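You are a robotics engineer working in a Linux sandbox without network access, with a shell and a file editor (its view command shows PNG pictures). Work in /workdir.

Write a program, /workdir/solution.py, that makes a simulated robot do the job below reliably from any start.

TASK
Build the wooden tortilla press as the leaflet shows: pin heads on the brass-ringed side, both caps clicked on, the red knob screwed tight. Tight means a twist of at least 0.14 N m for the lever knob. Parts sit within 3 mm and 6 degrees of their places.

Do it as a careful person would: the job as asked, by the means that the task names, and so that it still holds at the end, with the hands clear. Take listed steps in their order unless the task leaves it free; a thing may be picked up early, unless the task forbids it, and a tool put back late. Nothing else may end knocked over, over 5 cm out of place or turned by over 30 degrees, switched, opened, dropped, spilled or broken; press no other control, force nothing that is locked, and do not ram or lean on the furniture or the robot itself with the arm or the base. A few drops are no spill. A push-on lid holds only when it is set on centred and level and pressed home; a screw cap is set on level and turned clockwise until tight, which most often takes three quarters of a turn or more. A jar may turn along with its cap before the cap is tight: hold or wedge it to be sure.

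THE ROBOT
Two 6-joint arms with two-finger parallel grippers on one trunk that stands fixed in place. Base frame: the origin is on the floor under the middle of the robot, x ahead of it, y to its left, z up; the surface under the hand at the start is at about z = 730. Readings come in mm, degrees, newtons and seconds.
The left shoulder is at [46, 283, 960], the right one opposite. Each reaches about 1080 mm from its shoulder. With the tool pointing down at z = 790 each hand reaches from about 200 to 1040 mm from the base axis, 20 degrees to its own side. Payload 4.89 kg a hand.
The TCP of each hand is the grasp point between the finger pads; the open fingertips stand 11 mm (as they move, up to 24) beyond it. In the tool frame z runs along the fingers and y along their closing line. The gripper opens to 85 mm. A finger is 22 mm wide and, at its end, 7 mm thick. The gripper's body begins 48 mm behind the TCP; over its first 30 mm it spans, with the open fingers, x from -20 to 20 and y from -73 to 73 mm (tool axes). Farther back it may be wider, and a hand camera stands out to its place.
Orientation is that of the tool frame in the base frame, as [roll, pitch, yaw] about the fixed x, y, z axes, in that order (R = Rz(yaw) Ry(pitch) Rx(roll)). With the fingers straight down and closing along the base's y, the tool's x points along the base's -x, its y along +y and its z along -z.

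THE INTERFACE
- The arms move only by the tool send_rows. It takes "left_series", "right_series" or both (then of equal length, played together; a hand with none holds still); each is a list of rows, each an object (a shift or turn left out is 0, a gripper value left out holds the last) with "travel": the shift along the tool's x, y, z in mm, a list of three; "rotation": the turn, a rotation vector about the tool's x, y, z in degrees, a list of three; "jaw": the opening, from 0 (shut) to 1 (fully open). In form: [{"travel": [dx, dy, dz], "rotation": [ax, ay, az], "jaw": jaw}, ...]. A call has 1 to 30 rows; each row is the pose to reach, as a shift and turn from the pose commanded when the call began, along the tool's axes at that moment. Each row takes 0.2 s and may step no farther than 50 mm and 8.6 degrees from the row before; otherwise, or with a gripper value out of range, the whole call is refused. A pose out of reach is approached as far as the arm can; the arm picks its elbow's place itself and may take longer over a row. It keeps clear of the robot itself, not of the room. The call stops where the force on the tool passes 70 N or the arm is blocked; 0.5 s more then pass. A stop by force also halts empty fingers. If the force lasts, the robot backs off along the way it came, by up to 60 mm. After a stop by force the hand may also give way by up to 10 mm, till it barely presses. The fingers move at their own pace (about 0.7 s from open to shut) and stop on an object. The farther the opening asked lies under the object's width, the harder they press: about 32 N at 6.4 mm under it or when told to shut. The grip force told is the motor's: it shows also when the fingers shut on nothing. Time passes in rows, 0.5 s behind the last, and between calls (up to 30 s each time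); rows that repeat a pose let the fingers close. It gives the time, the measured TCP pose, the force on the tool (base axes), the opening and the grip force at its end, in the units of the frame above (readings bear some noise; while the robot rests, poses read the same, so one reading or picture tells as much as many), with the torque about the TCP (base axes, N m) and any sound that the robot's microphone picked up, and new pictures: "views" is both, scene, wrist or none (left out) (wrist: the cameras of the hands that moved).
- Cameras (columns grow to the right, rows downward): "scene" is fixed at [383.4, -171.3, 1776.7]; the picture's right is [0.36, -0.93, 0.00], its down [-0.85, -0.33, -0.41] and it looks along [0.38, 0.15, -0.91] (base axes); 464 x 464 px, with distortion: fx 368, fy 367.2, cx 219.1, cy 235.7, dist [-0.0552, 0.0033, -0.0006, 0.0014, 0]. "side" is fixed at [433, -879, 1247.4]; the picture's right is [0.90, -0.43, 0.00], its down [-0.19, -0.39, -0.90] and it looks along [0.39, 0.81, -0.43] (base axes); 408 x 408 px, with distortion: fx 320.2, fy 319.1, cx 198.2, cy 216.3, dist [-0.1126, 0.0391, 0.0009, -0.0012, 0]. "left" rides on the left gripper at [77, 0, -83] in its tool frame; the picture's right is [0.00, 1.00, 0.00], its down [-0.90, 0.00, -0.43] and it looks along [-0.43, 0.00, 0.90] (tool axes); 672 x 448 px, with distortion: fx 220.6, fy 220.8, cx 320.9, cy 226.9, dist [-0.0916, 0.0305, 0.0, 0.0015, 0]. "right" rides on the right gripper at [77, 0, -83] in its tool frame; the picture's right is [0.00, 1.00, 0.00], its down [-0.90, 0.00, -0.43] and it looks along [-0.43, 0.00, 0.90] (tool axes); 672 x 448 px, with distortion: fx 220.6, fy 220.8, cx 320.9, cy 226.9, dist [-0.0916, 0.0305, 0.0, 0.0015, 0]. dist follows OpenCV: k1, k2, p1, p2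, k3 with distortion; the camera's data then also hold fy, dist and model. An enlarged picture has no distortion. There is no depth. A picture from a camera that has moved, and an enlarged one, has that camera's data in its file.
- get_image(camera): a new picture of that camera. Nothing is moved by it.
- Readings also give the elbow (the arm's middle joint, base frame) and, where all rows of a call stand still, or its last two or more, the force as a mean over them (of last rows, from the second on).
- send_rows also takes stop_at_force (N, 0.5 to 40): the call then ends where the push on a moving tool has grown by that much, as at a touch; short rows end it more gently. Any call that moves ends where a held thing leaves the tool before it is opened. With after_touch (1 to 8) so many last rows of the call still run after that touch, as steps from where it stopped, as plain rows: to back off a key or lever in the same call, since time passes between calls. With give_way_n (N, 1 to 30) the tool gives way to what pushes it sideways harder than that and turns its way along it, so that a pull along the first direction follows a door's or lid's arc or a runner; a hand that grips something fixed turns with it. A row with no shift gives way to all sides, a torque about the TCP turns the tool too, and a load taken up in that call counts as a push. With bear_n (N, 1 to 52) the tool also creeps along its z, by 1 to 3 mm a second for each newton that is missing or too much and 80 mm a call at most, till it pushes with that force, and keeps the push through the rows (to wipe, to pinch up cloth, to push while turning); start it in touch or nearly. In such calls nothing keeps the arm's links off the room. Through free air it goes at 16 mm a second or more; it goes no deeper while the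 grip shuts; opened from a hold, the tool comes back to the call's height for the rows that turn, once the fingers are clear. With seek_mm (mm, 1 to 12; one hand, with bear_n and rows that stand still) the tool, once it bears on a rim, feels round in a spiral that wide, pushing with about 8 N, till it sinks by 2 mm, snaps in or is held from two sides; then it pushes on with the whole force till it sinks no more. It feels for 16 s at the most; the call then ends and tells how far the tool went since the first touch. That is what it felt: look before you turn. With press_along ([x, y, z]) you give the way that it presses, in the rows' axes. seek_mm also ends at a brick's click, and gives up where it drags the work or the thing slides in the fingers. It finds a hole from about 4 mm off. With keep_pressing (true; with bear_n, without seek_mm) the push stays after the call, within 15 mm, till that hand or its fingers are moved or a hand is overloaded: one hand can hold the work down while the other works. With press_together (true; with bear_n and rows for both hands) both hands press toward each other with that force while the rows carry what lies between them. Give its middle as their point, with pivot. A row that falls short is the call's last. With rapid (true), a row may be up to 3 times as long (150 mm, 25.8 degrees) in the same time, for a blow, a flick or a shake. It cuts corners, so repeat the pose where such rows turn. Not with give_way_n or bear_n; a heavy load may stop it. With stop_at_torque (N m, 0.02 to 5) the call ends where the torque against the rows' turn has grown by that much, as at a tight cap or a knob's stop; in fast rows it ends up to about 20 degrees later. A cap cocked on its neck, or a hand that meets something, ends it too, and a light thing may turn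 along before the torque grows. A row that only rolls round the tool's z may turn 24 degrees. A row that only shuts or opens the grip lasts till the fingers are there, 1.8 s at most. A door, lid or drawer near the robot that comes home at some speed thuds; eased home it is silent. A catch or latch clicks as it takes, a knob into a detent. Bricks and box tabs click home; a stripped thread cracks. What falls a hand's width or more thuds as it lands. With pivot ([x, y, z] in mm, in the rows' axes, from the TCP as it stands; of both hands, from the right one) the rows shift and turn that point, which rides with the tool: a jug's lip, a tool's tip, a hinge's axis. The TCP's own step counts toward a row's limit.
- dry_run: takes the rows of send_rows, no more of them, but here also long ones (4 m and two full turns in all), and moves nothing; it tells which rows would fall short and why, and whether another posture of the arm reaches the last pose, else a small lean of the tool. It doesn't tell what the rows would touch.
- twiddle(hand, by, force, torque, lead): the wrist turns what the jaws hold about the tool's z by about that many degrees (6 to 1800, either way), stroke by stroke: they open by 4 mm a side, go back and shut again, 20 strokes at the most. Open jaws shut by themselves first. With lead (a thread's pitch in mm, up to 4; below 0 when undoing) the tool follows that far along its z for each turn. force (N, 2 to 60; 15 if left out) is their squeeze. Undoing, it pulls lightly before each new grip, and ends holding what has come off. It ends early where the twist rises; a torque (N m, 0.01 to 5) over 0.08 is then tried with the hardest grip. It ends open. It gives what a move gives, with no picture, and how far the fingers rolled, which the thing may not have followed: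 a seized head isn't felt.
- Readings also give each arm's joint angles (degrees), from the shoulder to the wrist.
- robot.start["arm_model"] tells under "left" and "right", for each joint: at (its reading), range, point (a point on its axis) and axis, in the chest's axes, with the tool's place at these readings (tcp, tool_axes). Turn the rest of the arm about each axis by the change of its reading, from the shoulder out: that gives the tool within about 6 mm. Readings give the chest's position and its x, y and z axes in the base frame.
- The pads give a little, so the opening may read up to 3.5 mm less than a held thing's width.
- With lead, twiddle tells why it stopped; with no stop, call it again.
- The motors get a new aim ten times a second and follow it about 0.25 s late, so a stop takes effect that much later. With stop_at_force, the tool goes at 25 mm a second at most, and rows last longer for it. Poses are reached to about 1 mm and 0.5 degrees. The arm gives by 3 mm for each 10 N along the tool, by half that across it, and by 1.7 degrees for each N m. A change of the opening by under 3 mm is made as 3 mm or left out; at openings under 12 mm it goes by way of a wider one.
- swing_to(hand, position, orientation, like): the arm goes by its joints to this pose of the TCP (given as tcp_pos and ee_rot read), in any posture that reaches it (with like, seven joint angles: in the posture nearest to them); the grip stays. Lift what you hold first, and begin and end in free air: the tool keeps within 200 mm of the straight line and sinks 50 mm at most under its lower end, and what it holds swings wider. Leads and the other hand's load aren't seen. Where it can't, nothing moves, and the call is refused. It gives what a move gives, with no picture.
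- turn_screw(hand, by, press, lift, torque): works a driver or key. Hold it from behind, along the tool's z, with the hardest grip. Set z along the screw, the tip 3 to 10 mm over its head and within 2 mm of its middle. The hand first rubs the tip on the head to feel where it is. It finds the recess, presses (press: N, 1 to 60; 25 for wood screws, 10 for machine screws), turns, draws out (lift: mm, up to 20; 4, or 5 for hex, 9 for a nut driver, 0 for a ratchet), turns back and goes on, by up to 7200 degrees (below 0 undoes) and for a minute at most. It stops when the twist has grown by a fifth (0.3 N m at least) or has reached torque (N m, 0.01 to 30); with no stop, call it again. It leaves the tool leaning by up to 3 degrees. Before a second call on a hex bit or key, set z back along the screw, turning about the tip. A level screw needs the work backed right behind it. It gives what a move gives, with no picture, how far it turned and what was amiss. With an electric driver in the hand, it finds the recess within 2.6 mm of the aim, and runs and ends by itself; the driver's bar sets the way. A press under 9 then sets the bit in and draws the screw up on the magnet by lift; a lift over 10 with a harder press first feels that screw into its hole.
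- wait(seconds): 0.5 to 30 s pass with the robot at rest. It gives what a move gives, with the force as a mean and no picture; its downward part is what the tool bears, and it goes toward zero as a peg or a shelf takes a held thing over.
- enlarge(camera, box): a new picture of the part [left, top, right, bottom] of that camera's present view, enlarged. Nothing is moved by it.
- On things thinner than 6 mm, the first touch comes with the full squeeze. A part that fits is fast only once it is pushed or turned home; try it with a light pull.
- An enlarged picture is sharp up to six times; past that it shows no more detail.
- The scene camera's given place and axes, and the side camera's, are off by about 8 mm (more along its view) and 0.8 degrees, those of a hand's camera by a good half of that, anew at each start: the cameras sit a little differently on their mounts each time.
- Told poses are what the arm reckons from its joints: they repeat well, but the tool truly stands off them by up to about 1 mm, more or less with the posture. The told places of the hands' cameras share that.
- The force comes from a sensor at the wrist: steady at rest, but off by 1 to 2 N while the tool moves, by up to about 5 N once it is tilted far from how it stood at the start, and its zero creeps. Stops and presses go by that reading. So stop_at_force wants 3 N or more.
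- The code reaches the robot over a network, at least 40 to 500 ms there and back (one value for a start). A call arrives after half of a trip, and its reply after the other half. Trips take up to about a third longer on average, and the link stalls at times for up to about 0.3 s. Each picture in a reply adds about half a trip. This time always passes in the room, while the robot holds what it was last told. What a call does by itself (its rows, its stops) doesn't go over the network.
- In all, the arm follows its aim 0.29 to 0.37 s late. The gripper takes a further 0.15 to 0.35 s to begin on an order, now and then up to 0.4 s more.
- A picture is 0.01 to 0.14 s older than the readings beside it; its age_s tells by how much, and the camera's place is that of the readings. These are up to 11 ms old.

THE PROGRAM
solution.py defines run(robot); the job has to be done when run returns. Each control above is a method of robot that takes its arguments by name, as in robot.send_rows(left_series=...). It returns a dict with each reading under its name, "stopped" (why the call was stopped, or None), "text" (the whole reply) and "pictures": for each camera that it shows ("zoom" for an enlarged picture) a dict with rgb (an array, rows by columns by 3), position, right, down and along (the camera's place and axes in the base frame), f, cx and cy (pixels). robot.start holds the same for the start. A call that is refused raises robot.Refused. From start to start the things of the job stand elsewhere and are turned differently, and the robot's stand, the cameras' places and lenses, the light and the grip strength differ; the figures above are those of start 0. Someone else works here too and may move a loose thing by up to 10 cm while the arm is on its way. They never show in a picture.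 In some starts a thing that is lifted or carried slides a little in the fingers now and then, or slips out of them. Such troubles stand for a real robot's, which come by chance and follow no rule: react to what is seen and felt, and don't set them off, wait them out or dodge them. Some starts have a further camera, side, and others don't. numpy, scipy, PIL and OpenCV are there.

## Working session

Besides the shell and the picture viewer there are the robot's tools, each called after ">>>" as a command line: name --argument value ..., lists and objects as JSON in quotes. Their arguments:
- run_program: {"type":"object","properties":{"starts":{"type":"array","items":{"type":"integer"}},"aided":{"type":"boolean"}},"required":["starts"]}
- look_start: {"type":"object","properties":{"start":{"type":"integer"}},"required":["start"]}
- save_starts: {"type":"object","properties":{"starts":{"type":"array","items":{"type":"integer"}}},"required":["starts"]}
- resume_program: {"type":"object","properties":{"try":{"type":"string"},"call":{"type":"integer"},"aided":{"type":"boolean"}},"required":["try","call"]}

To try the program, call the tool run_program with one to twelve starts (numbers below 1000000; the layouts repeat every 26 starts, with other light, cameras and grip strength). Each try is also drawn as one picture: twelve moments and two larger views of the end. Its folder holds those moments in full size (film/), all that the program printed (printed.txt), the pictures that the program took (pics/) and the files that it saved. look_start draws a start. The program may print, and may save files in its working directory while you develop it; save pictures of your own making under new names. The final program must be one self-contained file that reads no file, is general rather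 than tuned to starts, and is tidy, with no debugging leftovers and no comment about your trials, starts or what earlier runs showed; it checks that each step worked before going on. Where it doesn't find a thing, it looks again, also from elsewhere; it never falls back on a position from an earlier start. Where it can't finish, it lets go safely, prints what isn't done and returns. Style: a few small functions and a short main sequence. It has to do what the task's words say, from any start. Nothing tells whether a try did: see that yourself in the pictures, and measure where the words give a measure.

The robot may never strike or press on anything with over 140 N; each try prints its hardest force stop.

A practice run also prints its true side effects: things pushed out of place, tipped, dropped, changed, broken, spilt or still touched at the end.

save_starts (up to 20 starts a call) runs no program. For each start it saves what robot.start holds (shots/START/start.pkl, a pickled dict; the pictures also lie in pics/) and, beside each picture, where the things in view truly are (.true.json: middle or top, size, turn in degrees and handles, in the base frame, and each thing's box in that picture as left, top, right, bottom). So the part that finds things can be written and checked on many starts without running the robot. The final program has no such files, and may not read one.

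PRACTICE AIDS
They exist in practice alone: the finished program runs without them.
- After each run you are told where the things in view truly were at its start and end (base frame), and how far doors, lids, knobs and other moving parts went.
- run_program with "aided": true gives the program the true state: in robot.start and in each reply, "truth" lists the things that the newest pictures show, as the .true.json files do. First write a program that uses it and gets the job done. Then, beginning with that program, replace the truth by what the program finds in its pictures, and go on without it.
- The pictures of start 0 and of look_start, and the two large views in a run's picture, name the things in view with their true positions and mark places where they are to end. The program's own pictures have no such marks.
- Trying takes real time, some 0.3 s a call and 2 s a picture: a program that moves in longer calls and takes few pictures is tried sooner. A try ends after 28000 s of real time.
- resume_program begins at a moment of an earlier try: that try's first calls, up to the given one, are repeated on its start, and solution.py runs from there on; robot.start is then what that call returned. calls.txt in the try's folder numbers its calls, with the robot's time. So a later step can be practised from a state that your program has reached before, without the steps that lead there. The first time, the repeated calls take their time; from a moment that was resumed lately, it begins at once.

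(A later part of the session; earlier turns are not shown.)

```bash
cd /workdir && ls && wc -l src/*.py && diff -r src src_v4; cat build.sh; cat fuzz.sh
```

```text
build.sh
dev_common.py
exp
fuzz.sh
lg.sh
mont.py
o020.png
pics
runs
shots
solution.py
src
src_v1
src_v2
src_v3
src_v4
start0
v
   88 src/00_head.py
  121 src/10_shapes.py
   30 src/12_gripper.py
  168 src/15_parts.py
  130 src/20_vision.py
  145 src/30_arm.py
  268 src/40_plan.py
  189 src/42_measure.py
  171 src/45_find.py
  280 src/70_job.py
 1590 total
diff -r src/30_arm.py src_v4/30_arm.py
58,59c58
<     excess = (48 - angles[2]) / 15, (30 - angles[2]) / 4, (abs(angles[5]) - 120) / 30, abs(T[2, 1]) / 0.3
<     return sum(max(0, amount) ** 2 for amount in excess)
---
>     return (max(0, 48 - angles[2]) / 15) ** 2 + (max(0, abs(angles[5]) - 120) / 30) ** 2 + (T[2, 1] / 0.3) ** 2
diff -r src/40_plan.py src_v4/40_plan.py
55,57c55
<     """The strain at a pose and along the way back from it; it is better if the hand can also rise high there."""
<     here, back, high = (strain(hand.side, shifted(T, shift)) for shift in (0, way, (*way[:2], 110)))
<     return max(here, back, min(high, 25))
---
>     return max(strain(hand.side, shifted(T, shift)) for shift in (0, way, way * (1, 1, 0) + max(way[2], 110) * Z))
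#!/bin/bash
# usage: build.sh [dev files...]
cd /workdir; python - "$@" <<'P'
import glob,sys
s='\n\n'.join(open(f).read().strip('\n')+'\n' for f in sorted(glob.glob('src/*.py')))
for f in sys.argv[1:]: s+='\n'+open(f).read()
open('solution.py','w').write(s); compile(s,'solution.py','exec'); print(s.count('\n'),'lines')
P
#!/bin/bash
export OMP_NUM_THREADS=1 OPENBLAS_NUM_THREADS=1
(timeout 560 python exp/t2.py $1 0 1 2 3 4 5 > v/f1.txt 2>&1 & timeout 560 python exp/t2.py $1 6 7 8 9 10 11 > v/f2.txt 2>&1; wait); cat v/f1.txt v/f2.txt | tail -${2:-30}
```

```bash
cd /workdir && cat src/00_head.py src/30_arm.py src/40_plan.py
```

```text
"""Assemble the wooden tortilla press in the leaflet's order.

The hand cameras are calibrated on the fingers, the parts are found by colour and measured by
fitting their edges, and every grasp and path is checked for reach and clearance.
Units are mm, degrees and newtons; poses are 4 x 4 matrices in the robot's base frame.
"""
from collections import Counter, namedtuple
from contextlib import suppress
from functools import lru_cache
from itertools import product
from operator import itemgetter

import cv2
import numpy as np
from scipy.ndimage import gaussian_filter1d
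from scipy.spatial import ConvexHull
from scipy.spatial.transform import Rotation

X, Y, Z = np.eye(3)
TABLE = 730.0
SIDES = {"left": 1, "right": -1}
first = itemgetter(0)


class Trouble(Exception):
    """A step did not go as planned."""


# ---------------------------------------------------------------- poses

def unit(v):
    return np.asarray(v, float) / np.linalg.norm(v)


def pose(position=(0, 0, 0), rotation=np.eye(3)):
    T = np.eye(4)
    T[:3, :3], T[:3, 3] = rotation, position
    return T


def turn(axis, degrees):
    return pose(rotation=Rotation.from_rotvec(unit(axis) * np.radians(degrees)).as_matrix())


def flat(x, y, yaw=0.0, z=TABLE):
    return pose((x, y, z)) @ turn(Z, yaw)


def levelled(T, z):
    return flat(*T[:2, 3], heading(T[:3, 0]), z)


def tool(azimuth, tilt=0.0, lean=0.0):
    """The tool pointing down with its camera toward the azimuth; a tilt lifts the camera."""
    return turn(Z, azimuth) @ turn(X, 180 + lean) @ turn(Y, tilt)


def inv(T):
    return pose(-T[:3, :3].T @ T[:3, 3], T[:3, :3].T)


def at(T, points):
    return np.asarray(points, float) @ T[:3, :3].T + T[:3, 3]


def shifted(T, shift):
    return pose(T[:3, 3] + shift, T[:3, :3])


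def nudge(v):
    """The pose of a shift and a rotation vector, six numbers."""
    return pose(v[:3], Rotation.from_rotvec(v[3:], degrees=True).as_matrix())


def twist(T):
    return np.r_[T[:3, 3], Rotation.from_matrix(T[:3, :3]).as_rotvec(degrees=True)]


def heading(v):
    return np.degrees(np.arctan2(v[1], v[0]))


def gap(A, B):
    """The distance and the angle between two poses."""
    v = twist(inv(A) @ B)
    return np.linalg.norm(v[:3]), np.linalg.norm(v[3:])


# ---------------------------------------------------------------- arms

SHOULDER = np.array([60.0, 420.0, 960.0])
UPPER_ARM, FOREARM, OFFSET, WRIST_LINK, TOOL_LENGTH = 425.0, 392.0, 134.0, 100.0, 242.0
MIRROR = np.diag([1.0, -1.0, 1.0, 1.0])


def cross(a, b):
    return np.array([a[1] * b[2] - a[2] * b[1], a[2] * b[0] - a[0] * b[2], a[0] * b[1] - a[1] * b[0]])


def joints(side, T):
    """The six joint angles that put the tool at a pose, or None."""
    T = T if side == "left" else MIRROR @ T @ MIRROR
    x, z = T[:3, 0], T[:3, 2]
    wrist = T[:3, 3] - TOOL_LENGTH * z - SHOULDER
    swing = np.arctan2(wrist[1], wrist[0]) + np.arcsin(min(1, OFFSET / np.hypot(*wrist[:2])))
    ahead = np.array([np.cos(swing), np.sin(swing), 0])
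    across = cross(Z, ahead)
    link = unit(cross(z, across) + 1e-9)
    out, up = (wrist - WRIST_LINK * link) @ ahead, wrist[2] - WRIST_LINK * link[2]
    cosine = (out ** 2 + up ** 2 - UPPER_ARM ** 2 - FOREARM ** 2) / (2 * UPPER_ARM * FOREARM)
    if abs(cosine) > 1:
        return None
    elbow = np.arccos(cosine)
    shoulder = np.arctan2(out, up) - np.arctan2(FOREARM * np.sin(elbow), UPPER_ARM + FOREARM * cosine)
    return np.degrees([swing, shoulder, elbow, np.arctan2(link @ ahead, link[2]), np.arcsin(z @ across),
                       np.arctan2(cross(link, x) @ z, -link @ x)])


def links(side, angles):
    """The poses of the forearm, of the wrist's two housings and of the tool at these joint angles."""
    swing, shoulder, elbow, pitch, bend, roll = np.radians(angles)
    ahead = np.array([np.cos(swing), np.sin(swing), 0])
    across = cross(Z, ahead)
    upper, fore, link = (np.sin(a) * ahead + np.cos(a) * Z for a in (shoulder, shoulder + elbow, pitch))
    axis = np.sin(bend) * across + np.cos(bend) * cross(across, link)
    end = SHOULDER + UPPER_ARM * upper + FOREARM * fore
    knee, rolled = end - OFFSET * across, np.sin(roll) * cross(axis, link) - np.cos(roll) * link
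    frames = [(end, across, -fore), (end, fore, -across), (knee, across, link),
              (knee + WRIST_LINK * link + TOOL_LENGTH * axis, rolled, axis)]
    poses = [pose(point, np.array([x, cross(z, x), z]).T) for point, x, z in frames]
    return poses if side == "left" else [MIRROR @ T @ MIRROR for T in poses]


def arm_shapes(side, T, opening):
    """The posed shapes of the gripper and, where the pose is in reach, of the arm behind it."""
    angles = joints(side, T)
    arm = [] if angles is None else zip((TUBE, HOUSING, HOUSING), links(side, angles))
    return [(gripper(round(opening)), T), (WRIST, T), *arm]


def strain(side, T):
    """How awkward a pose is for the arm; infinite where it is out of reach."""
    angles = joints(side, T) if T[2, 2] < -0.49 else None
    if angles is None or angles[2] < 18 or abs(angles[5]) > 168:
        return np.inf
    excess = (48 - angles[2]) / 15, (30 - angles[2]) / 4, (abs(angles[5]) - 120) / 30, abs(T[2, 1]) / 0.3
    return sum(max(0, amount) ** 2 for amount in excess)


def within_reach(side, T):
    """The pose, drawn toward the shoulder as far as it takes to keep the elbow bent."""
    way = 5 * unit((SHOULDER * (1, SIDES[side], 1) - T[:3, 3]) * (1, 1, 0))
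    for _ in range(30):
        angles = joints(side, T)
        if angles is not None and angles[2] > 14:
            break
        T = shifted(T, way)
    return T


def line(A, B, step=25.0):
    """Poses along the straight way from A to B."""
    distance, angle = gap(A, B)
    count = int(max(distance / step, angle / 5)) + 1
    return [A @ nudge(twist(inv(A) @ B) * k / count) for k in range(1, count + 1)]


class Hand:
    """An arm with its gripper and camera, the part that it holds and the plan by which it took that part."""

    def __init__(self, robot, side):
        self.robot, self.side, self.mount = robot, side, Body(None, CAMERA)
        self.part = self.plan = None
        self.read(robot.start)

    def read(self, reply, aim=None):
        """Take in a reply. The pose aimed at is kept where it was reached, as it bears no noise."""
        told = pose(reply[f"{self.side}_tcp_pos"],
                    Rotation.from_euler("xyz", reply[f"{self.side}_ee_rot"], degrees=True).as_matrix())
        self.pose = told if aim is None or reply["stopped"] or max(gap(told, aim)) > 2 else aim
        self.opening = float(np.clip(reply[f"{self.side}_grip_width"], 0, 85))
        return reply

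    def leave(self, carrier=None):
        """Hand the held part over to another carrier, or to none."""
        part, self.part = self.part, None
        part.ride(carrier)
        return part

    def rows(self, path, opening=None):
        jaw = {} if opening is None else {"jaw": min(1.0, opening / 85)}
        steps = [twist(inv(self.pose) @ T) for T in path]
        return {f"{self.side}_series": [{"travel": v[:3].tolist(), "rotation": v[3:].tolist(), **jaw} for v in steps]}

    def follow(self, path, opening=None, **options):
        """Go through the poses. Tells whether a touch that was asked for ended the way."""
        for i in range(0, len(path), 30):
            aim = path[:i + 30][-1]
            reply = self.read(self.robot.send_rows(**self.rows(path[i:i + 30], opening), **options), aim)
            if self.part and (self.opening < 3 or "left the tool" in reply["text"]):
                self.leave().lose("slipped out of the fingers")
            if reply["stopped"] and "stop_at_force" in options:
                return True
            if reply["stopped"] or gap(self.pose, aim)[0] > 20:
                raise Trouble(f"the {self.side} hand was held up on its way")
        return False

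    def move(self, goal, step=25.0, **options):
        return self.follow(line(self.pose, goal, step), **options)

    def bring(self, goal, step=25.0, **options):
        """Move the held part straight to a pose."""
        return self.move(goal @ inv(self.part.offset), step, **options)

    def roll(self, angle, **options):
        """Turn about the tool's axis until the last joint stands at an angle, clockwise being positive."""
        needed = angle + SIDES[self.side] * joints(self.side, self.pose)[5]
        self.follow([self.pose @ turn(Z, a) for a in np.linspace(0, needed, 18)[1:]], **options)

    def jaws(self, opening):
        self.follow([self.pose] * 3, opening)

    def look(self, points, widest=0.7):
        """A picture taken at rest, enlarged to what holds the points."""
        pixels = lens(at(inv(self.pose @ self.mount.pose), points), self.robot.start["pictures"][self.side])
        low, high = pixels.min(0).clip(0, PICTURE), pixels.max(0).clip(0, PICTURE)
        half = PICTURE / 2 * np.clip(1.15 * ((high - low) / PICTURE).max(), 1 / 6, widest)
        middle = np.clip((low + high) / 2, half, PICTURE - half)
        frame = np.r_[middle - half, middle + half].round().astype(int).tolist()
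        self.robot.wait(seconds=0.5)
        view = View(self.robot.enlarge(camera=self.side, box=frame)["pictures"]["zoom"], self.mount, self.opening)
        self.pose = view.tool
        return view
# ---------------------------------------------------------------- planning

MARGIN = 12.0


class Cell:
    """The robot and what it knows of the table."""

    def __init__(self, robot):
        self.robot, self.parts = robot, kit()
        self.hands = [Hand(robot, side) for side in SIDES]
        self.base, self.tries = self.parts[0], Counter()
        self.clutter, self.edge, self.top = np.zeros((0, 3)), None, None

    def other(self, hand):
        return self.hands[hand is self.hands[0]]

    def before(self, part):
        return self.parts[self.parts.index(part) - 1]

    def bodies(self, *left_out):
        """The parts whose places are known."""
        return [part for part in self.parts if part.pose is not None and part not in left_out]

    def holds(self, points):
        """Whether all the points lie over the table's top."""
        rows, columns = ((points[:, :2] - GRID[0, 0]) / STEP).astype(int).clip(0, np.subtract(self.top.shape, 1)).T
        return self.top[rows, columns].all()

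    def able(self, part):
        """The hands that can fit a part: pins come from the brass side, caps from the other."""
        brass = self.hands[int(self.base.pose[1, 0] > 0)]
        return [brass] if part.kind is PIN else [self.other(brass)] if part.kind is CAP else self.hands

    def clearance(self, shapes, bodies, limit=MARGIN):
        """How near the posed shapes come to the bodies or to other things on the table."""
        for shape, T in shapes:
            for body in bodies:
                limit = apart(shape, T, body.shape, body.pose, limit)
            near = self.clutter[(abs(self.clutter - at(T, shape.centre)) < shape.radius + limit).all(1)]
            limit = shape.distance(at(inv(T), near), limit)
        return limit


def lowest(shapes):
    return min(at(T, shape.corners)[:, 2].min() for shape, T in shapes) - TABLE


def hover(part):
    """The way up from a grip to where the camera takes in the part."""
    return min(40 + part.shape.radius / 2, 105) * Z


def reach_cost(hand, T, way):
    """The strain at a pose and along the way back from it; it is better if the hand can also rise high there."""
    here, back, high = (strain(hand.side, shifted(T, shift)) for shift in (0, way, (*way[:2], 110)))
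    return max(here, back, min(high, 25))


def stances(cell, holds, poses, way, bodies, spare=LET_GO):
    """For each hand and grip that work on a part at one of the poses: the cost, and that pose.
    The hand comes and goes along the way."""
    found = {}
    for hand, grip in holds:
        best = np.inf
        for cost, i in sorted((reach_cost(hand, P @ grip.pose, way), i) for i, P in enumerate(poses)):
            if cost >= best:
                break
            T, wide = poses[i] @ grip.pose, grip.width + spare
            shapes = [s for k in (0, 0.3, 0.6, 1) for s in arm_shapes(hand.side, shifted(T, k * way), wide)]
            if lowest(shapes[:1]) < 1 or lowest(shapes[1:5]) < 8:
                continue
            room = cell.clearance(shapes, bodies)
            cost += 0.03 * (MARGIN - room) ** 2 if room > 1 else np.inf
            if cost < best:
                best, found[hand, grip] = cost, (cost + grip.cost / 2, poses[i])
    return found


def picks(cell, part, where, holds, to_come=()):
    """The stances for taking a part; a hold that has been tried again and again costs more."""
    poses = [where @ spin for spin in part.kind.spins]
    found = stances(cell, holds, poses, hover(part), [*cell.bodies(part), *to_come], SPARE)
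    return {hold: (cost + 4 * max(0, cell.tries[part, hold] - 2), T) for hold, (cost, T) in found.items()}


def seat_options(cell, part):
    """The holds that may take a part to its seat, its poses there and the way back from it."""
    holds = list(product(cell.able(part), [grip for grip in part.kind.grips if grip.cost < ROUGH]))
    return holds, [part.home @ spin for spin in part.kind.spins], part.run * part.home[:3, 2]


def seats(cell, part, bodies):
    return stances(cell, *seat_options(cell, part), bodies)


Plan = namedtuple("Plan", "cost hand grip source goal")


def best_plan(sources, goals):
    """The cheapest hold that works at both ends, or None."""
    return min((Plan(sources[hold][0] + goals[hold][0], *hold, sources[hold][1], goals[hold][1])
                for hold in sources if hold in goals), key=lambda plan: plan.cost, default=None)


def put_downs(part):
    """How a part may be set down: upright or, if it is not so now, also on its side.
    A lever that has rolled over is leant so far back that it rolls on by itself."""
    up = part.pose[2, :3]
    if part.kind is not LEVER or up[2] > 0.6:
        return part.kind.rests[:1 + (up[2] < 0.6)]
    roll = heading((up[2], -up[0]))
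    T = turn(Y, roll - np.copysign(50, roll))
    return [shifted(T, -at(T, part.shape.corners)[:, 2].min() * Z)]


def free_spots(cell, part, keep_free):
    """Poses on the table where a part has room, the nearest first, each with its cost."""
    spots = [shifted(T, (x, y, 0)) for rest, step in zip(put_downs(part), (40, 80)) for T in part.kind.lying(rest, 30)
             for x in np.arange(cell.edge + 50, 1000, step) for y in range(-520, 441, step)]
    for spot in sorted(spots, key=lambda T: np.linalg.norm(T[:2, 3] - part.pose[:2, 3])):
        corners = at(spot, part.shape.corners)
        if cell.holds(corners - (20, 0, 0)):
            room = cell.clearance([(part.shape, spot)], [*cell.bodies(part), *keep_free], 40)
            if room > 15:
                yield spot, 0.005 * (40 - room) ** 2 + gap(spot, part.pose)[0] / 100


def detour_cost(cell, part, spot):
    """The cost of a spot from which a part cannot go straight to its seat.
    It is best upright and near the base, or else lying so that it can be set upright."""
    cost = 100 + gap(spot, cell.base.pose)[0] / 10
    if spot[2, 2] > 0.6 or part.kind in (PIN, LEVER):
        return cost
    from_above = [grip for grip in part.kind.grips if grip.pose[2, 2] < -0.5]
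    righting = picks(cell, part, spot, product(cell.hands, from_above))
    return cost + 100 + 5 * min(map(first, righting.values()), default=50)


def relay_plan(cell, part, goals, keep_free=()):
    """A plan that shifts a part to a spot from which it can go to its seat, or else to a handier one; or None."""
    sources = picks(cell, part, part.pose, product(cell.hands, part.kind.grips))
    sources = dict(sorted(sources.items(), key=lambda item: item[1][0])[:12])
    plans, leading_on = [], 0
    for spot, cost in free_spots(cell, part, keep_free) if sources else ():
        poses = [spot @ spin for spin in part.kind.spins]
        plan = best_plan(sources, stances(cell, sources, poses, hover(part), cell.bodies(part)))
        if plan:
            onward = best_plan(picks(cell, part, spot, goals, keep_free), goals)
            leading_on += onward is not None
            cost += onward.cost if onward else 5 * cost + detour_cost(cell, part, spot)
            plans.append(plan._replace(cost=plan.cost + cost))
        if leading_on > 25:
            break
    return min(plans, key=lambda plan: plan.cost, default=None)


def drag_way(cell, part):
    """The short way over the surface that best takes a part to where it can be gripped."""
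    def cost(way):
        passing = [(part.shape, shifted(part.pose, k * way + 3 * Z)) for k in (0.3, 0.6, 1)]
        if cell.clearance(passing, cell.bodies(part)) < -1 or not cell.holds(at(passing[-1][1], part.shape.corners)):
            return np.inf
        options = picks(cell, part, shifted(part.pose, way), product(cell.hands, part.kind.grips))
        room = cell.clearance(passing[-1:], cell.bodies(part), 50)
        return min(map(first, options.values()), default=100) + (np.linalg.norm(way) - room) / 20

    return min((at(spin, length * X) for spin in spins(12) for length in (20, 35, 55)), key=cost)


def sweep(start, goal):
    """The room that the base needs to slide from one pose to another."""
    return [Body(BASE.shape, T) for T in line(start, goal, 15)] if max(gap(start, goal)) > 1 else []


def in_the_way(cell, start, goal):
    """The loose parts that the base comes too near as it slides."""
    def room(part, T):
        return apart(part.shape, part.pose, BASE.shape, T, 22)

    return [part for part in cell.parts if part.loose
            and any(room(part, body.pose) < room(part, start) - 1 for body in sweep(start, goal))]


def press_before(cell, part):
    """The press as it will stand when a part's turn has come."""
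    return [Body(p.shape, p.home if p.host else p.pose) for p in cell.parts[:cell.parts.index(part)]]


def hemmed_in(cell, part):
    """Whether a part lies so that no hand could take it, when its turn has come."""
    holds, poses = product(cell.hands, part.kind.grips), [part.pose @ spin for spin in part.kind.spins]
    return (apart(part.shape, part.pose, BASE.shape, cell.base.pose, 120) < 120
            and not stances(cell, holds, poses, hover(part), press_before(cell, part), SPARE + 8))


def building_cost(cell, limit):
    """How awkward all the fitting is with the base where it stands; it stops counting at the limit."""
    total = 0.0
    for part in [part for part in cell.parts[::-1] if part.loose]:
        holds, poses, way = seat_options(cell, part)
        total += min(reach_cost(hand, T @ grip.pose, way) + grip.cost / 2 for hand, grip in holds for T in poses)
        if total > limit:
            break
    return total


def building_site(cell):
    """The pose of the base that best trades an easy reach against the work of sliding it there."""
    base, start, loose = cell.base, cell.base.pose, [part for part in cell.parts if part.loose]
    if any(lowest([(part.shape, part.pose)]) > 5 for part in loose):
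        return start
    best, stuck = (np.inf, start), [part for part in loose if hemmed_in(cell, part)]
    bother = 1 if cell.parts[1].loose else 6
    moves = product(range(-160, 81, 20), range(-120, 121, 30), range(-24, 25, 12))
    for cost, x, y, yaw in sorted((np.hypot(np.hypot(x, y), 2 * yaw) / 40 + bother * any((x, y, yaw)), x, y, yaw)
                                  for x, y, yaw in moves):
        base.pose = shifted(start @ turn(Z, yaw), (x, y, 0))
        near, far = at(base.pose, [(0, -125, 0), (0, 137, 0)])[:, 0] - cell.edge
        if cost < best[0] and near > -20 and far > 15 and cell.clearance([(base.shape, base.pose)], []) >= MARGIN:
            cost += building_cost(cell, best[0] - cost)
            if cost < best[0]:
                moved = in_the_way(cell, start, base.pose)
                cost += sum(2 + 30 * (part in stuck) if part in moved else 30 * hemmed_in(cell, part) for part in loose)
                best = min(best, (cost, base.pose), key=first)
    base.pose = start
    return best[1]


def route(cell, hand, goal, opening, level, back):
    """Poses up to a level, across, so far back toward the robot, and down to the goal;
    and by how much that way is tighter than its ends."""
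    def shapes(T):
        return arm_shapes(hand.side, T, opening) + ([(hand.part.shape, T @ hand.part.offset)] if hand.part else [])

    def raised(T):
        return within_reach(hand.side, shifted(T, max(0, level - lowest(shapes(T))) * Z))

    ends = [joints(hand.side, raised(shifted(T, -back * X))) for T in (hand.pose, goal)]
    if ends[0] is None or ends[1] is None:
        return np.inf, None
    count = int(max(gap(hand.pose, goal)[0] / 25, abs(ends[1] - ends[0]).sum() / 8)) + 1
    across = [links(hand.side, angles)[-1] for angles in np.linspace(*ends, count + 1)]
    stations = [hand.pose, *map(raised, [hand.pose, *across, goal]), goal]
    path = [T for A, B in zip(stations, stations[1:]) if max(gap(A, B)) > 0.01 for T in line(A, B, 35)]
    if any(joints(hand.side, T) is None for T in path[1:]):
        return np.inf, None
    other = cell.other(hand)
    bodies = cell.bodies(hand.part) + [Body(*posed) for posed in arm_shapes(other.side, other.pose, other.opening)]
    rooms = [cell.clearance(shapes(T), bodies) for T in [hand.pose, *path]]
    loss = min(rooms[0], rooms[-1]) - min(rooms)
    return loss if rooms[-1] > -3 and (loss < 1 or min(rooms) > 4) else np.inf, path


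def travel(cell, hand, goal, opening=None):
    """Take the hand to a pose by a clear way: a load low over the table, an empty hand above everything."""
    levels = (25, 50, 80, 110, 145, 180, 230) if hand.part else (160, 130, 100, 70, 40, 200, 260)
    best, width = (np.inf, None), hand.opening if opening is None else opening
    for back, level in product((0, 40, 90), levels):
        if best[0] >= 1:
            best = min(best, route(cell, hand, goal, width, level, back), key=first)
    if best[0] == np.inf:
        raise Trouble(f"no clear way for the {hand.side} hand")
    hand.follow(best[1], opening)


def park(cell, hand):
    travel(cell, hand, pose((440, 520 * SIDES[hand.side], 1030)) @ tool(180))
```

```bash
cd /workdir && cat src/42_measure.py src/70_job.py
```

```text
# ---------------------------------------------------------------- measuring

def calibrate(cell, hand):
    """Find how the camera sits on the hand, from where it sees the finger pads."""
    for tilt in (30, 10, 45):
        travel(cell, hand, pose((640, 360 * SIDES[hand.side] - 60, 1030)) @ tool(180, tilt))
        sights = []
        for opening in (30, 85):
            hand.jaws(opening)
            view = hand.look(at(hand.pose, list(product((-25, 25), (-58, 58), (-35, 35)))))
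            pads, solids = Shape([pad(s, hand.opening) for s in (-1, 1)]), view.gripper.shape.solids
            sights.append((view, Body(pads, view.tool), [Body(Shape(solids[2:4] + solids[5:]), view.tool)]))
        if adjust(sights, hand.mount, CAMERA, (5, 5, 6, 0.4, 0.4, 0.4)) > 0.75:
            return
        hand.mount.pose = CAMERA
    raise Trouble(f"the {hand.side} camera could not be calibrated")


def sight(cell, view, part):
    return view, part, [view.gripper, *cell.bodies(part)]


def load(cell, part):
    """A part and all that rides on it."""
    return [body for body in cell.bodies() if body is part or body.rides_on(part)]


def lies_flat(T):
    return T[2, 2] > 0.998 and T[2, 3] < TABLE + 12


def settled(part, T):
    """A pose of the part that is nearly on the table, put right on it."""
    low = lowest([(part.shape, T)])
    return levelled(T, TABLE) if lies_flat(T) else shifted(T, -low * Z) if low < 4 else T


def fit(cell, views, part, start, mm, degrees, alone=False, free=False):
    """Fit a part, alone or with its load, from a pose that may be so far off. Gives the support and the pose.
    Unless it is free it keeps its height and its lean; but the height of a big part takes up the arm's own error."""
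    height, lean = (mm, degrees) if free else (1.5 if part.big and not part.carrier else 0.5, 0.05)
    part.pose = start if free else settled(part, start)
    sights = [sight(cell, view, body) for view in views for body in ([part] if alone else load(cell, part))]
    support = adjust(sights, part, pose(at(part.pose, part.shape.centre)), (mm, mm, height, lean, lean, degrees))
    return support, part.pose


def in_sight(cell, view, part):
    """How much of a part's outline the view shows."""
    probe = view.probe(*sight(cell, view, part)[1:], 1)
    return probe.weights.sum() if probe else 0


def best_fits(cell, views, part, starts, mm, degrees, free):
    """Fits from several poses, the one that explains the most edges first: (evidence, support, pose).
    Each view judges a fit after a small shift of its own, as the views do not quite agree."""
    fits = []
    for start in starts:
        _, T = fit(cell, views, part, start, mm, degrees, free=free)
        supports, amounts = np.array([(fit(cell, [view], part, T, 0.7, 0.2)[0], in_sight(cell, view, part))
                                      for view in views]).T
        fits.append(((supports - 0.55) @ amounts, np.average(supports, weights=amounts + 1), T))
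    return sorted(fits, key=first, reverse=True)


def fit_held(cell, view, hand):
    """Fit the part between the pads; it may have slid down, and a long one along and askew. Gives the support."""
    part, start, normal = hand.part, hand.part.pose, hand.pose[:3, 1]
    level = unit(np.cross(normal, Z))
    frame = pose(at(hand.pose, (0, 0, fingertip(hand.opening) - 11)), np.c_[level, normal, np.cross(level, normal)])
    slid = 3 if part.big or part.kind is BLOCK else 0.5, 0.3, 3, 0.5, 0.3 if part.kind in (CAP, KNOB) else 2.5, 0.5
    fits = []
    for tolerances, doubt in (((0.5, 0.3, 0.5, 0.5, 0.3, 0.5), 0.0), (slid, 0.02)):
        part.pose = start
        fits.append((adjust([sight(cell, view, part)], part, frame, tolerances) - doubt, part.pose))
    support, part.pose = max(fits, key=first)
    return support


def around(part, margin):
    return at(part.pose, part.shape.corners + margin * np.sign(part.shape.corners - part.shape.centre))


def flips(part, T):
    """A pose of the part, and that pose end for end."""
    middle = pose(at(T, part.shape.centre))
    return [T, middle @ turn(Z, 180) @ inv(middle) @ T]


def stud_support(hand, lever_pose):
    """How well a close look bears out a stud on the lever at this pose."""
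    stud, centre = Body(STUD, lever_pose), at(lever_pose, STUD.centre)
    view = hand.look(centre[None])
    return adjust([(view, stud, [view.gripper])], stud, pose(centre), (0.7, 0.7, 0.5, 0.05, 0.05, 0.05))


def shows_bore(view, cap):
    """Whether the upper end of a standing cap is darker in the middle than at the rim."""
    top, ring = at(cap.pose, cap.shape.centre) + 8.5 * Z, circle(0, Z, 1)[:, 0]
    middle, rim = (np.median(sample(view.logs, view.pixels(top + radius * ring)[None])) for radius in (1.5, 6.3))
    return rim - middle > 0.6


def check_ends(cell, hand, view, part):
    """Correct which way round a cap stands or a lever lies, as their outlines hardly tell."""
    if part.kind is CAP and abs(part.pose[2, 2]) > 0.99 and shows_bore(view, part) == (part.pose[2, 2] > 0):
        part.pose = part.pose @ CAP.rests[2]
    if part.kind is LEVER and lies_flat(part.pose):
        support, T = max(((stud_support(hand, option), option) for option in flips(part, part.pose)), key=first)
        fit(cell, [view], part, T if support > 0.2 else T @ LEVER.rests[3], 2, 0.5)


def measure(cell, hand, part):
    """Look at a part from close by and correct its pose; a fitted one is measured with the whole press."""
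    view = hand.look(around(part, 12))
    part = part if part.carrier is None else cell.base
    start, shiny = part.pose, part.kind is PIN
    support, T = fit(cell, [view], part, start, 4, 3)
    if shiny or load(cell, part) == [cell.base]:
        other, turned = fit(cell, [view], part, flips(part, start)[1], 4, 3)
        support, T = (other, turned) if other > support + (0.15 if shiny else 0.05) else (support, T)
    if support < (0.5 if shiny else 0.6):
        part.pose = start
        part.lose("is not where it was")
    part.pose = T
    check_ends(cell, hand, view, part)
    return view


def go_above(cell, part, azimuth=0):
    """Take the handier hand to where its camera looks down on a part. Gives that hand."""
    above = (pose(at(part.pose, part.shape.centre)) @ turn(Z, azimuth)
             @ pose((-60, 0, 180 if part.big else 165)) @ tool(180, 10))
    hand = min(cell.hands, key=lambda hand: min(strain(hand.side, above), 50) + gap(hand.pose, above)[0] / 100)
    park(cell, cell.other(hand))
    travel(cell, hand, within_reach(hand.side, above), 85)
    return hand


def tumbles(part, place):
    """The poses in which a fallen part may lie at a place: on any side, level or, if it is long, leaning."""
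    centre, floor = at(place, part.shape.centre), lowest([(part.shape, place)])
    if part.kind in (CAP, KNOB):
        level, leans = [T for rest in part.kind.rests for T in part.kind.lying(rest, 15)], []
    else:
        level = [T @ inv(part.kind.rests[0]) @ rest for T in flips(part, place) for rest in part.kind.rests]
        leans = [turn((np.cos(a), np.sin(a), 0), lean) for a in np.arange(8) * np.pi / 4 for lean in (12, 27)]
    return [[shifted(T, np.r_[(centre - at(T, part.shape.centre))[:2], floor - lowest([(part.shape, T)])])
             for T in poses] for poses in (level, [lean @ T for T in level for lean in leans])]


def examine(cell, part, views):
    """Find how a fallen part lies near its supposed pose. Gives the support and the pose."""
    fits = []
    for starts, free in zip(tumbles(part, part.pose), (False, True)):
        for mm, keep in ((8, None), (5, 8), (2, 3)) if not fits or fits[0][1] < 0.8 else ():
            found = best_fits(cell, views, part, starts[:keep], mm, 0.8 * mm, free)
            starts, fits = [T for _, _, T in found], sorted(fits + found, key=first, reverse=True)
    return fits[0][1], settled(part, fits[0][2])


def inspect(cell):
    """Measure the press from above, and how the lid and the lever lie on it."""
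    view = measure(cell, go_above(cell, cell.base), cell.base)
    for part in load(cell, cell.base):
        if part.big:
            start = part.pose if part is cell.base else levelled(part.pose, part.home[2, 3])
            fit(cell, [view], part, start, 2, 1, alone=True)


def aim(cell, hand, seat):
    """Bring the held part by eye before its seat. Gives the seat's pose."""
    part, base = hand.part, cell.base
    size = 30 if part.kind in (PIN, CAP) else 80
    for _ in range(4):
        region = at(part.host.pose @ seat, list(product((-size, size), (-size, size), (0,))))
        view = hand.look(np.vstack([region, around(part, 0)]), 1.0 if part.big else 0.7)
        if fit_held(cell, view, hand) < 0.62 or gap(inv(part.offset), hand.plan.grip.pose)[1] > 7:
            raise Trouble(f"the {part.name} has shifted in the fingers")
        if fit(cell, [view], base, base.pose, 1.5, 0.5)[0] < 0.4:
            base.lose("is not where it was")
        if part.host is not base:
            fit(cell, [view], part.host, part.host.pose, 0.7, 0.2)
        wanted = part.host.pose @ seat @ pose((0, 0, part.run))
        distance, angle = gap(part.pose, wanted)
        hand.bring(wanted)
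        if distance < 1.5 and angle < 1:
            break
    return part.host.pose @ seat
# ---------------------------------------------------------------- handling

SEARCH = [(0, 0), (1.4, 0), (-1.4, 0), (0, 1.4), (0, -1.4), (2.8, 0), (-2.8, 0), (0, 2.8), (0, -2.8)]
TIGHT = 0.2


def take(cell, plan, part):
    """Grip a part after a second look. Tells whether it did: the part may lie otherwise than planned."""
    hand, grip = plan.hand, plan.grip
    cell.tries[part, (hand, grip)] += 1
    park(cell, cell.other(hand))
    part.pose = plan.source
    travel(cell, hand, shifted(part.pose @ grip.pose, hover(part)), grip.width + SPARE)
    measure(cell, hand, part)
    if max(gap(plan.source, part.pose)) > 15:
        return False
    goal = part.pose @ grip.pose
    hand.move(shifted(goal, hover(part)))
    if hand.move(goal, 5, stop_at_force=8):
        if gap(hand.pose, goal)[0] > 4:
            part.lose("has something in the way of the fingers")
        hand.move(shifted(hand.pose, 2 * Z))
    hand.jaws(0)
    if abs(hand.opening - grip.width) > 4:
        part.ride(part.carrier if part.big else None)
        part.lose("was missed by the fingers")
    hand.part, hand.plan, part.carrier, part.offset = part, plan._replace(source=part.pose), hand, inv(grip.pose)
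    return True


def release(hand, way, carrier=None):
    """Open the fingers and draw back along the way; a held part is left to its new carrier."""
    if hand.part:
        hand.leave(carrier)
    hand.jaws(hand.opening + LET_GO)
    hand.move(shifted(hand.pose, way))


def set_down(cell, hand, spot):
    part, goal = hand.part, spot @ hand.plan.grip.pose
    travel(cell, hand, shifted(goal, (35 if part.big else 20) * Z))
    hand.move(shifted(goal, -0.5 * Z), 2.5, stop_at_force=12)
    part.pose = spot
    if abs(goal[2, 1]) > 0.6:
        release(hand, -25 * unit(goal[:3, 2] * (1, 1, 0)))
        part.lose("was left to roll over")
    release(hand, hover(part))


def drag(cell, part):
    """Draw a part along with the shut fingertips on its top."""
    centre = at(part.pose, part.shape.centre)
    top = pose((*centre[:2], at(part.pose, part.shape.corners)[:, 2].max()))
    touches = product(cell.hands, [Grip(tool(0, tilt), 0, (0, 0, 0), tilt / 10) for tilt in (0, 20, 40)])
    options = stances(cell, touches, [top @ spin for spin in spins(12)], 40 * Z, cell.bodies(part), 0)
    plan, way = best_plan(options, options), drag_way(cell, part)
    if plan is None:
        part.lose("is out of reach")
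    hand, touch, part.lost = plan.hand, plan.source @ plan.grip.pose, True
    park(cell, cell.other(hand))
    travel(cell, hand, shifted(touch, 25 * Z), 0)
    hand.move(shifted(touch, centre - top[:3, 3]), 3, stop_at_force=3)
    hand.move(shifted(hand.pose, way), 4, bear_n=4)
    part.pose = shifted(part.pose, way)
    hand.move(shifted(hand.pose, 40 * Z))
    part.lose("had to be dragged")


def shift(cell, part, goals, keep_free=()):
    """Move a part to a better spot; where it cannot be gripped, move a near neighbour away or else drag it."""
    plan, moved = relay_plan(cell, part, goals, keep_free), part
    for room, other in sorted(((apart(p.shape, p.pose, part.shape, part.pose, 80), p)
                               for p in cell.parts if p.loose and p is not part), key=first):
        if plan is None and room < 80:
            stays = [*keep_free, *press_before(cell, other), Body(other.shape, other.pose)]
            plan, moved = relay_plan(cell, other, seats(cell, other, []), stays), other
    if plan is None:
        drag(cell, part)
    if take(cell, plan, moved):
        set_down(cell, plan.hand, plan.goal)


def fetch(cell, part):
    """Bring a part before its seat, at every third try by way of another spot.
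    Gives the hand and the seat, turned as that hand holds it."""
    goals = seats(cell, part, cell.bodies(part))
    cell.tries[part] += 1
    if cell.tries[part] % 3 == 0:
        shift(cell, part, goals, [Body(part.shape, part.pose)])
    for _ in range(6):
        plan = best_plan(picks(cell, part, part.pose, goals), goals)
        if plan is None:
            shift(cell, part, goals)
        elif take(cell, plan, part):
            seat = inv(part.host.pose) @ plan.goal
            travel(cell, plan.hand, plan.goal @ pose((0, 0, part.run)) @ plan.grip.pose)
            return plan.hand, seat
    raise Trouble(f"the {part.name} could not be fetched")


def way_in(part, far):
    """The part's poses on its way to a height over its seat. A tongue sways as it enters its fork."""
    sway = [(3.5 * np.sin(k * np.pi / 4), -2, 37 - 0.4 * k) for k in range(33)] + [(0, 0, 14)]
    stations = [pose(point) for point in ((0, 0, part.run), *(sway if part.big else ()), (0, 0, far))]
    return [T for A, B in zip(stations, stations[1:]) for T in line(A, B, 2.6)]


def push_in(cell, hand, seat, force, near, far):
    """Line the held part up and push it in, to end between two heights over its seat.
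    Where it is blocked before, try again a little to one side. Tells whether it met something."""
    part, before = hand.part, pose((0, 0, hand.part.run))
    for x, y in SEARCH:
        goal = aim(cell, hand, seat) @ pose((x, y, 0))
        hand.bring(goal @ before)
        met = hand.follow([goal @ T @ inv(part.offset) for T in way_in(part, far)], stop_at_force=force)
        if (inv(goal) @ part.pose)[2, 3] < near:
            return met
        hand.bring(goal @ before, 8)
        hand.bring(part.host.pose @ seat @ before)
    raise Trouble(f"the {part.name} does not go in")


def back_out(hand, why):
    hand.bring(hand.part.pose @ pose((0, 0, hand.part.run)), 8)
    raise Trouble(f"the {hand.part.name} {why}")


def take_fitted(cell, part, grips):
    """Grip a part that is to stay on the press. Gives the hand."""
    options = picks(cell, part, part.pose, product(cell.hands, grips))
    plan = best_plan(options, options)
    if plan is None or not take(cell, plan, part):
        raise Trouble(f"the {part.name} is out of reach")
    plan.hand.leave(part.host)
    return plan.hand


def true_up(cell, part):
    """Shift the lid or the lever on the press until it lies straight at its seat."""
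    for _ in range(3):
        if (abs(twist(inv(part.home) @ part.pose))[[0, 1, 5]] < (1.5, 1.0, 0.7)).all():
            return
        hand = take_fitted(cell, part, part.kind.grips)
        hand.move(part.home @ inv(part.pose) @ hand.pose)
        part.pose = part.home
        release(hand, hover(part))
        inspect(cell)


def slide_base(cell):
    """Slide the base to where the hands can do all the fitting, after clearing its way."""
    base, start, site = cell.base, cell.base.pose, building_site(cell)
    room = sweep(start, site)
    for part in in_the_way(cell, start, site):
        base.pose = site
        goals, press = seats(cell, part, []), press_before(cell, part)
        base.pose = start
        shift(cell, part, goals, room + press)
    holds = list(product(cell.hands, BASE.grips))
    plan = room and best_plan(picks(cell, base, start, holds), picks(cell, base, site, holds))
    if plan and take(cell, plan, base):
        plan.hand.bring(site, 8, stop_at_force=20)
        release(plan.hand, hover(base))


# ---------------------------------------------------------------- the leaflet's steps

def lay_on(cell, part):
    hand, seat = fetch(cell, part)
    if not push_in(cell, hand, seat, 14, 6, -9):
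        back_out(hand, "finds nothing to rest on")
    part.pose = part.host.pose @ seat
    release(hand, hover(part), part.host)


def push_pin(cell, pin):
    true_up(cell, cell.before(pin))
    hand, seat = fetch(cell, pin)
    push_in(cell, hand, seat, 5, 4, -3)
    pin.pose = cell.base.pose @ seat
    release(hand, 40 * pin.pose[:3, 2], cell.base)


def back_pin(cell, hand, pin):
    """Set the shut fingertips against the head of a pin."""
    grip = min((pin.home @ spin @ PIN.grips[0].pose for spin in PIN.spins), key=lambda T: strain(hand.side, T))
    outward, corners = pin.home[:3, 2], (pad(1, 0).corners * (1, 0, 1)) @ grip[:3, :3].T
    touch = pose(at(pin.home, (0, 0, 16)) - corners[(corners @ outward).argmin()], grip[:3, :3])
    travel(cell, hand, shifted(touch, 15 * outward), 0)
    hand.move(shifted(touch, -2 * outward), 1, stop_at_force=3)


def click_cap(cell, cap):
    hand, seat = fetch(cell, cap)
    helper = cell.other(hand)
    back_pin(cell, helper, cell.before(cap))
    push_in(cell, hand, seat, 6, 5, 1)
    outward = cap.home[:3, 2]
    steps = np.linspace(0.8, 20, 25)[:, None] * outward
    reply = cell.robot.send_rows(**hand.rows([shifted(hand.pose, -step) for step in steps]),
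                                 **helper.rows([shifted(helper.pose, step) for step in steps]), stop_at_force=30)
    hand.read(reply), helper.read(reply)
    helper.move(shifted(helper.pose, -20 * outward))
    if "snap" not in reply["text"]:
        back_out(hand, "did not click on")
    cap.pose = cell.base.pose @ seat
    release(hand, 40 * outward, cell.base)


def start_knob(cell, knob):
    """Set the knob on its stud and give it a first turn under a light push."""
    hand, _ = fetch(cell, knob)
    hand.roll(-160)
    seat = knob.seat @ turn(Z, heading((inv(knob.host.pose) @ knob.pose)[:3, 0]))
    push_in(cell, hand, seat, 5, 8, 0)
    hand.roll(160, bear_n=6)
    knob.pose = shifted(knob.home, 5 * Z)
    release(hand, hover(knob), knob.host)


def tighten(cell, knob):
    """Screw the knob down until it is tight, with the lever held straight in its fork."""
    hand, lever = take_fitted(cell, knob, KNOB.grips[:1]), knob.host
    place = at(lever.home @ knob.seat, KNOB.grips[0].pose[:3, 3] + Z)
    for _ in range(8):
        hand.move(pose(place, hand.pose[:3, :3]), 2, stop_at_force=8)
        text = hand.read(cell.robot.twiddle(hand=hand.side, by=720, force=15, torque=TIGHT, lead=1.0))["text"]
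        if "shut on nothing" in text:
            knob.ride(None)
            knob.lose("fell off")
        if "torque asked" in text:
            hand.move(shifted(hand.pose, hover(knob)))
            knob.pose = knob.home
            inspect(cell)
            return true_up(cell, lever)
    raise Trouble("the knob does not get tight")


STEPS = {LID: lay_on, BLOCK: lay_on, LEVER: lay_on, PIN: push_pin, CAP: click_cap, KNOB: start_knob}


def build(cell):
    for hand in cell.hands:
        if hand.mount.pose is CAMERA:
            calibrate(cell, hand)
    survey(cell)
    slide_base(cell)
    inspect(cell)
    for part in cell.parts:
        if part.loose:
            STEPS[part.kind](cell, part)
            inspect(cell)
    tighten(cell, cell.parts[-1])


def let_go(cell):
    """Put back what is held, and take the hands clear of the work."""
    for hand in sorted(cell.hands, key=lambda hand: hand.part is not None):
        with suppress(Trouble, cell.robot.Refused):
            if hand.part:
                set_down(cell, hand, hand.plan.source)
        with suppress(Trouble, cell.robot.Refused):
            if hand.part:
                hand.move(shifted(hand.pose, -200 * Z), 5, stop_at_force=12)
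                hand.leave()
            hand.jaws(hand.opening + LET_GO)
            park(cell, hand)


def run(robot):
    cell, setbacks = Cell(robot), Counter()
    while setbacks.total() < 16 and max(setbacks.values(), default=0) < 4:
        try:
            return build(cell)
        except (Trouble, robot.Refused) as trouble:
            print("Setback:", trouble)
            setbacks[str(trouble)] += 1
        finally:
            let_go(cell)
    print("Not done:", *[f"fitting the {part.name}," for part in cell.parts if part.loose], "tightening the knob")
```

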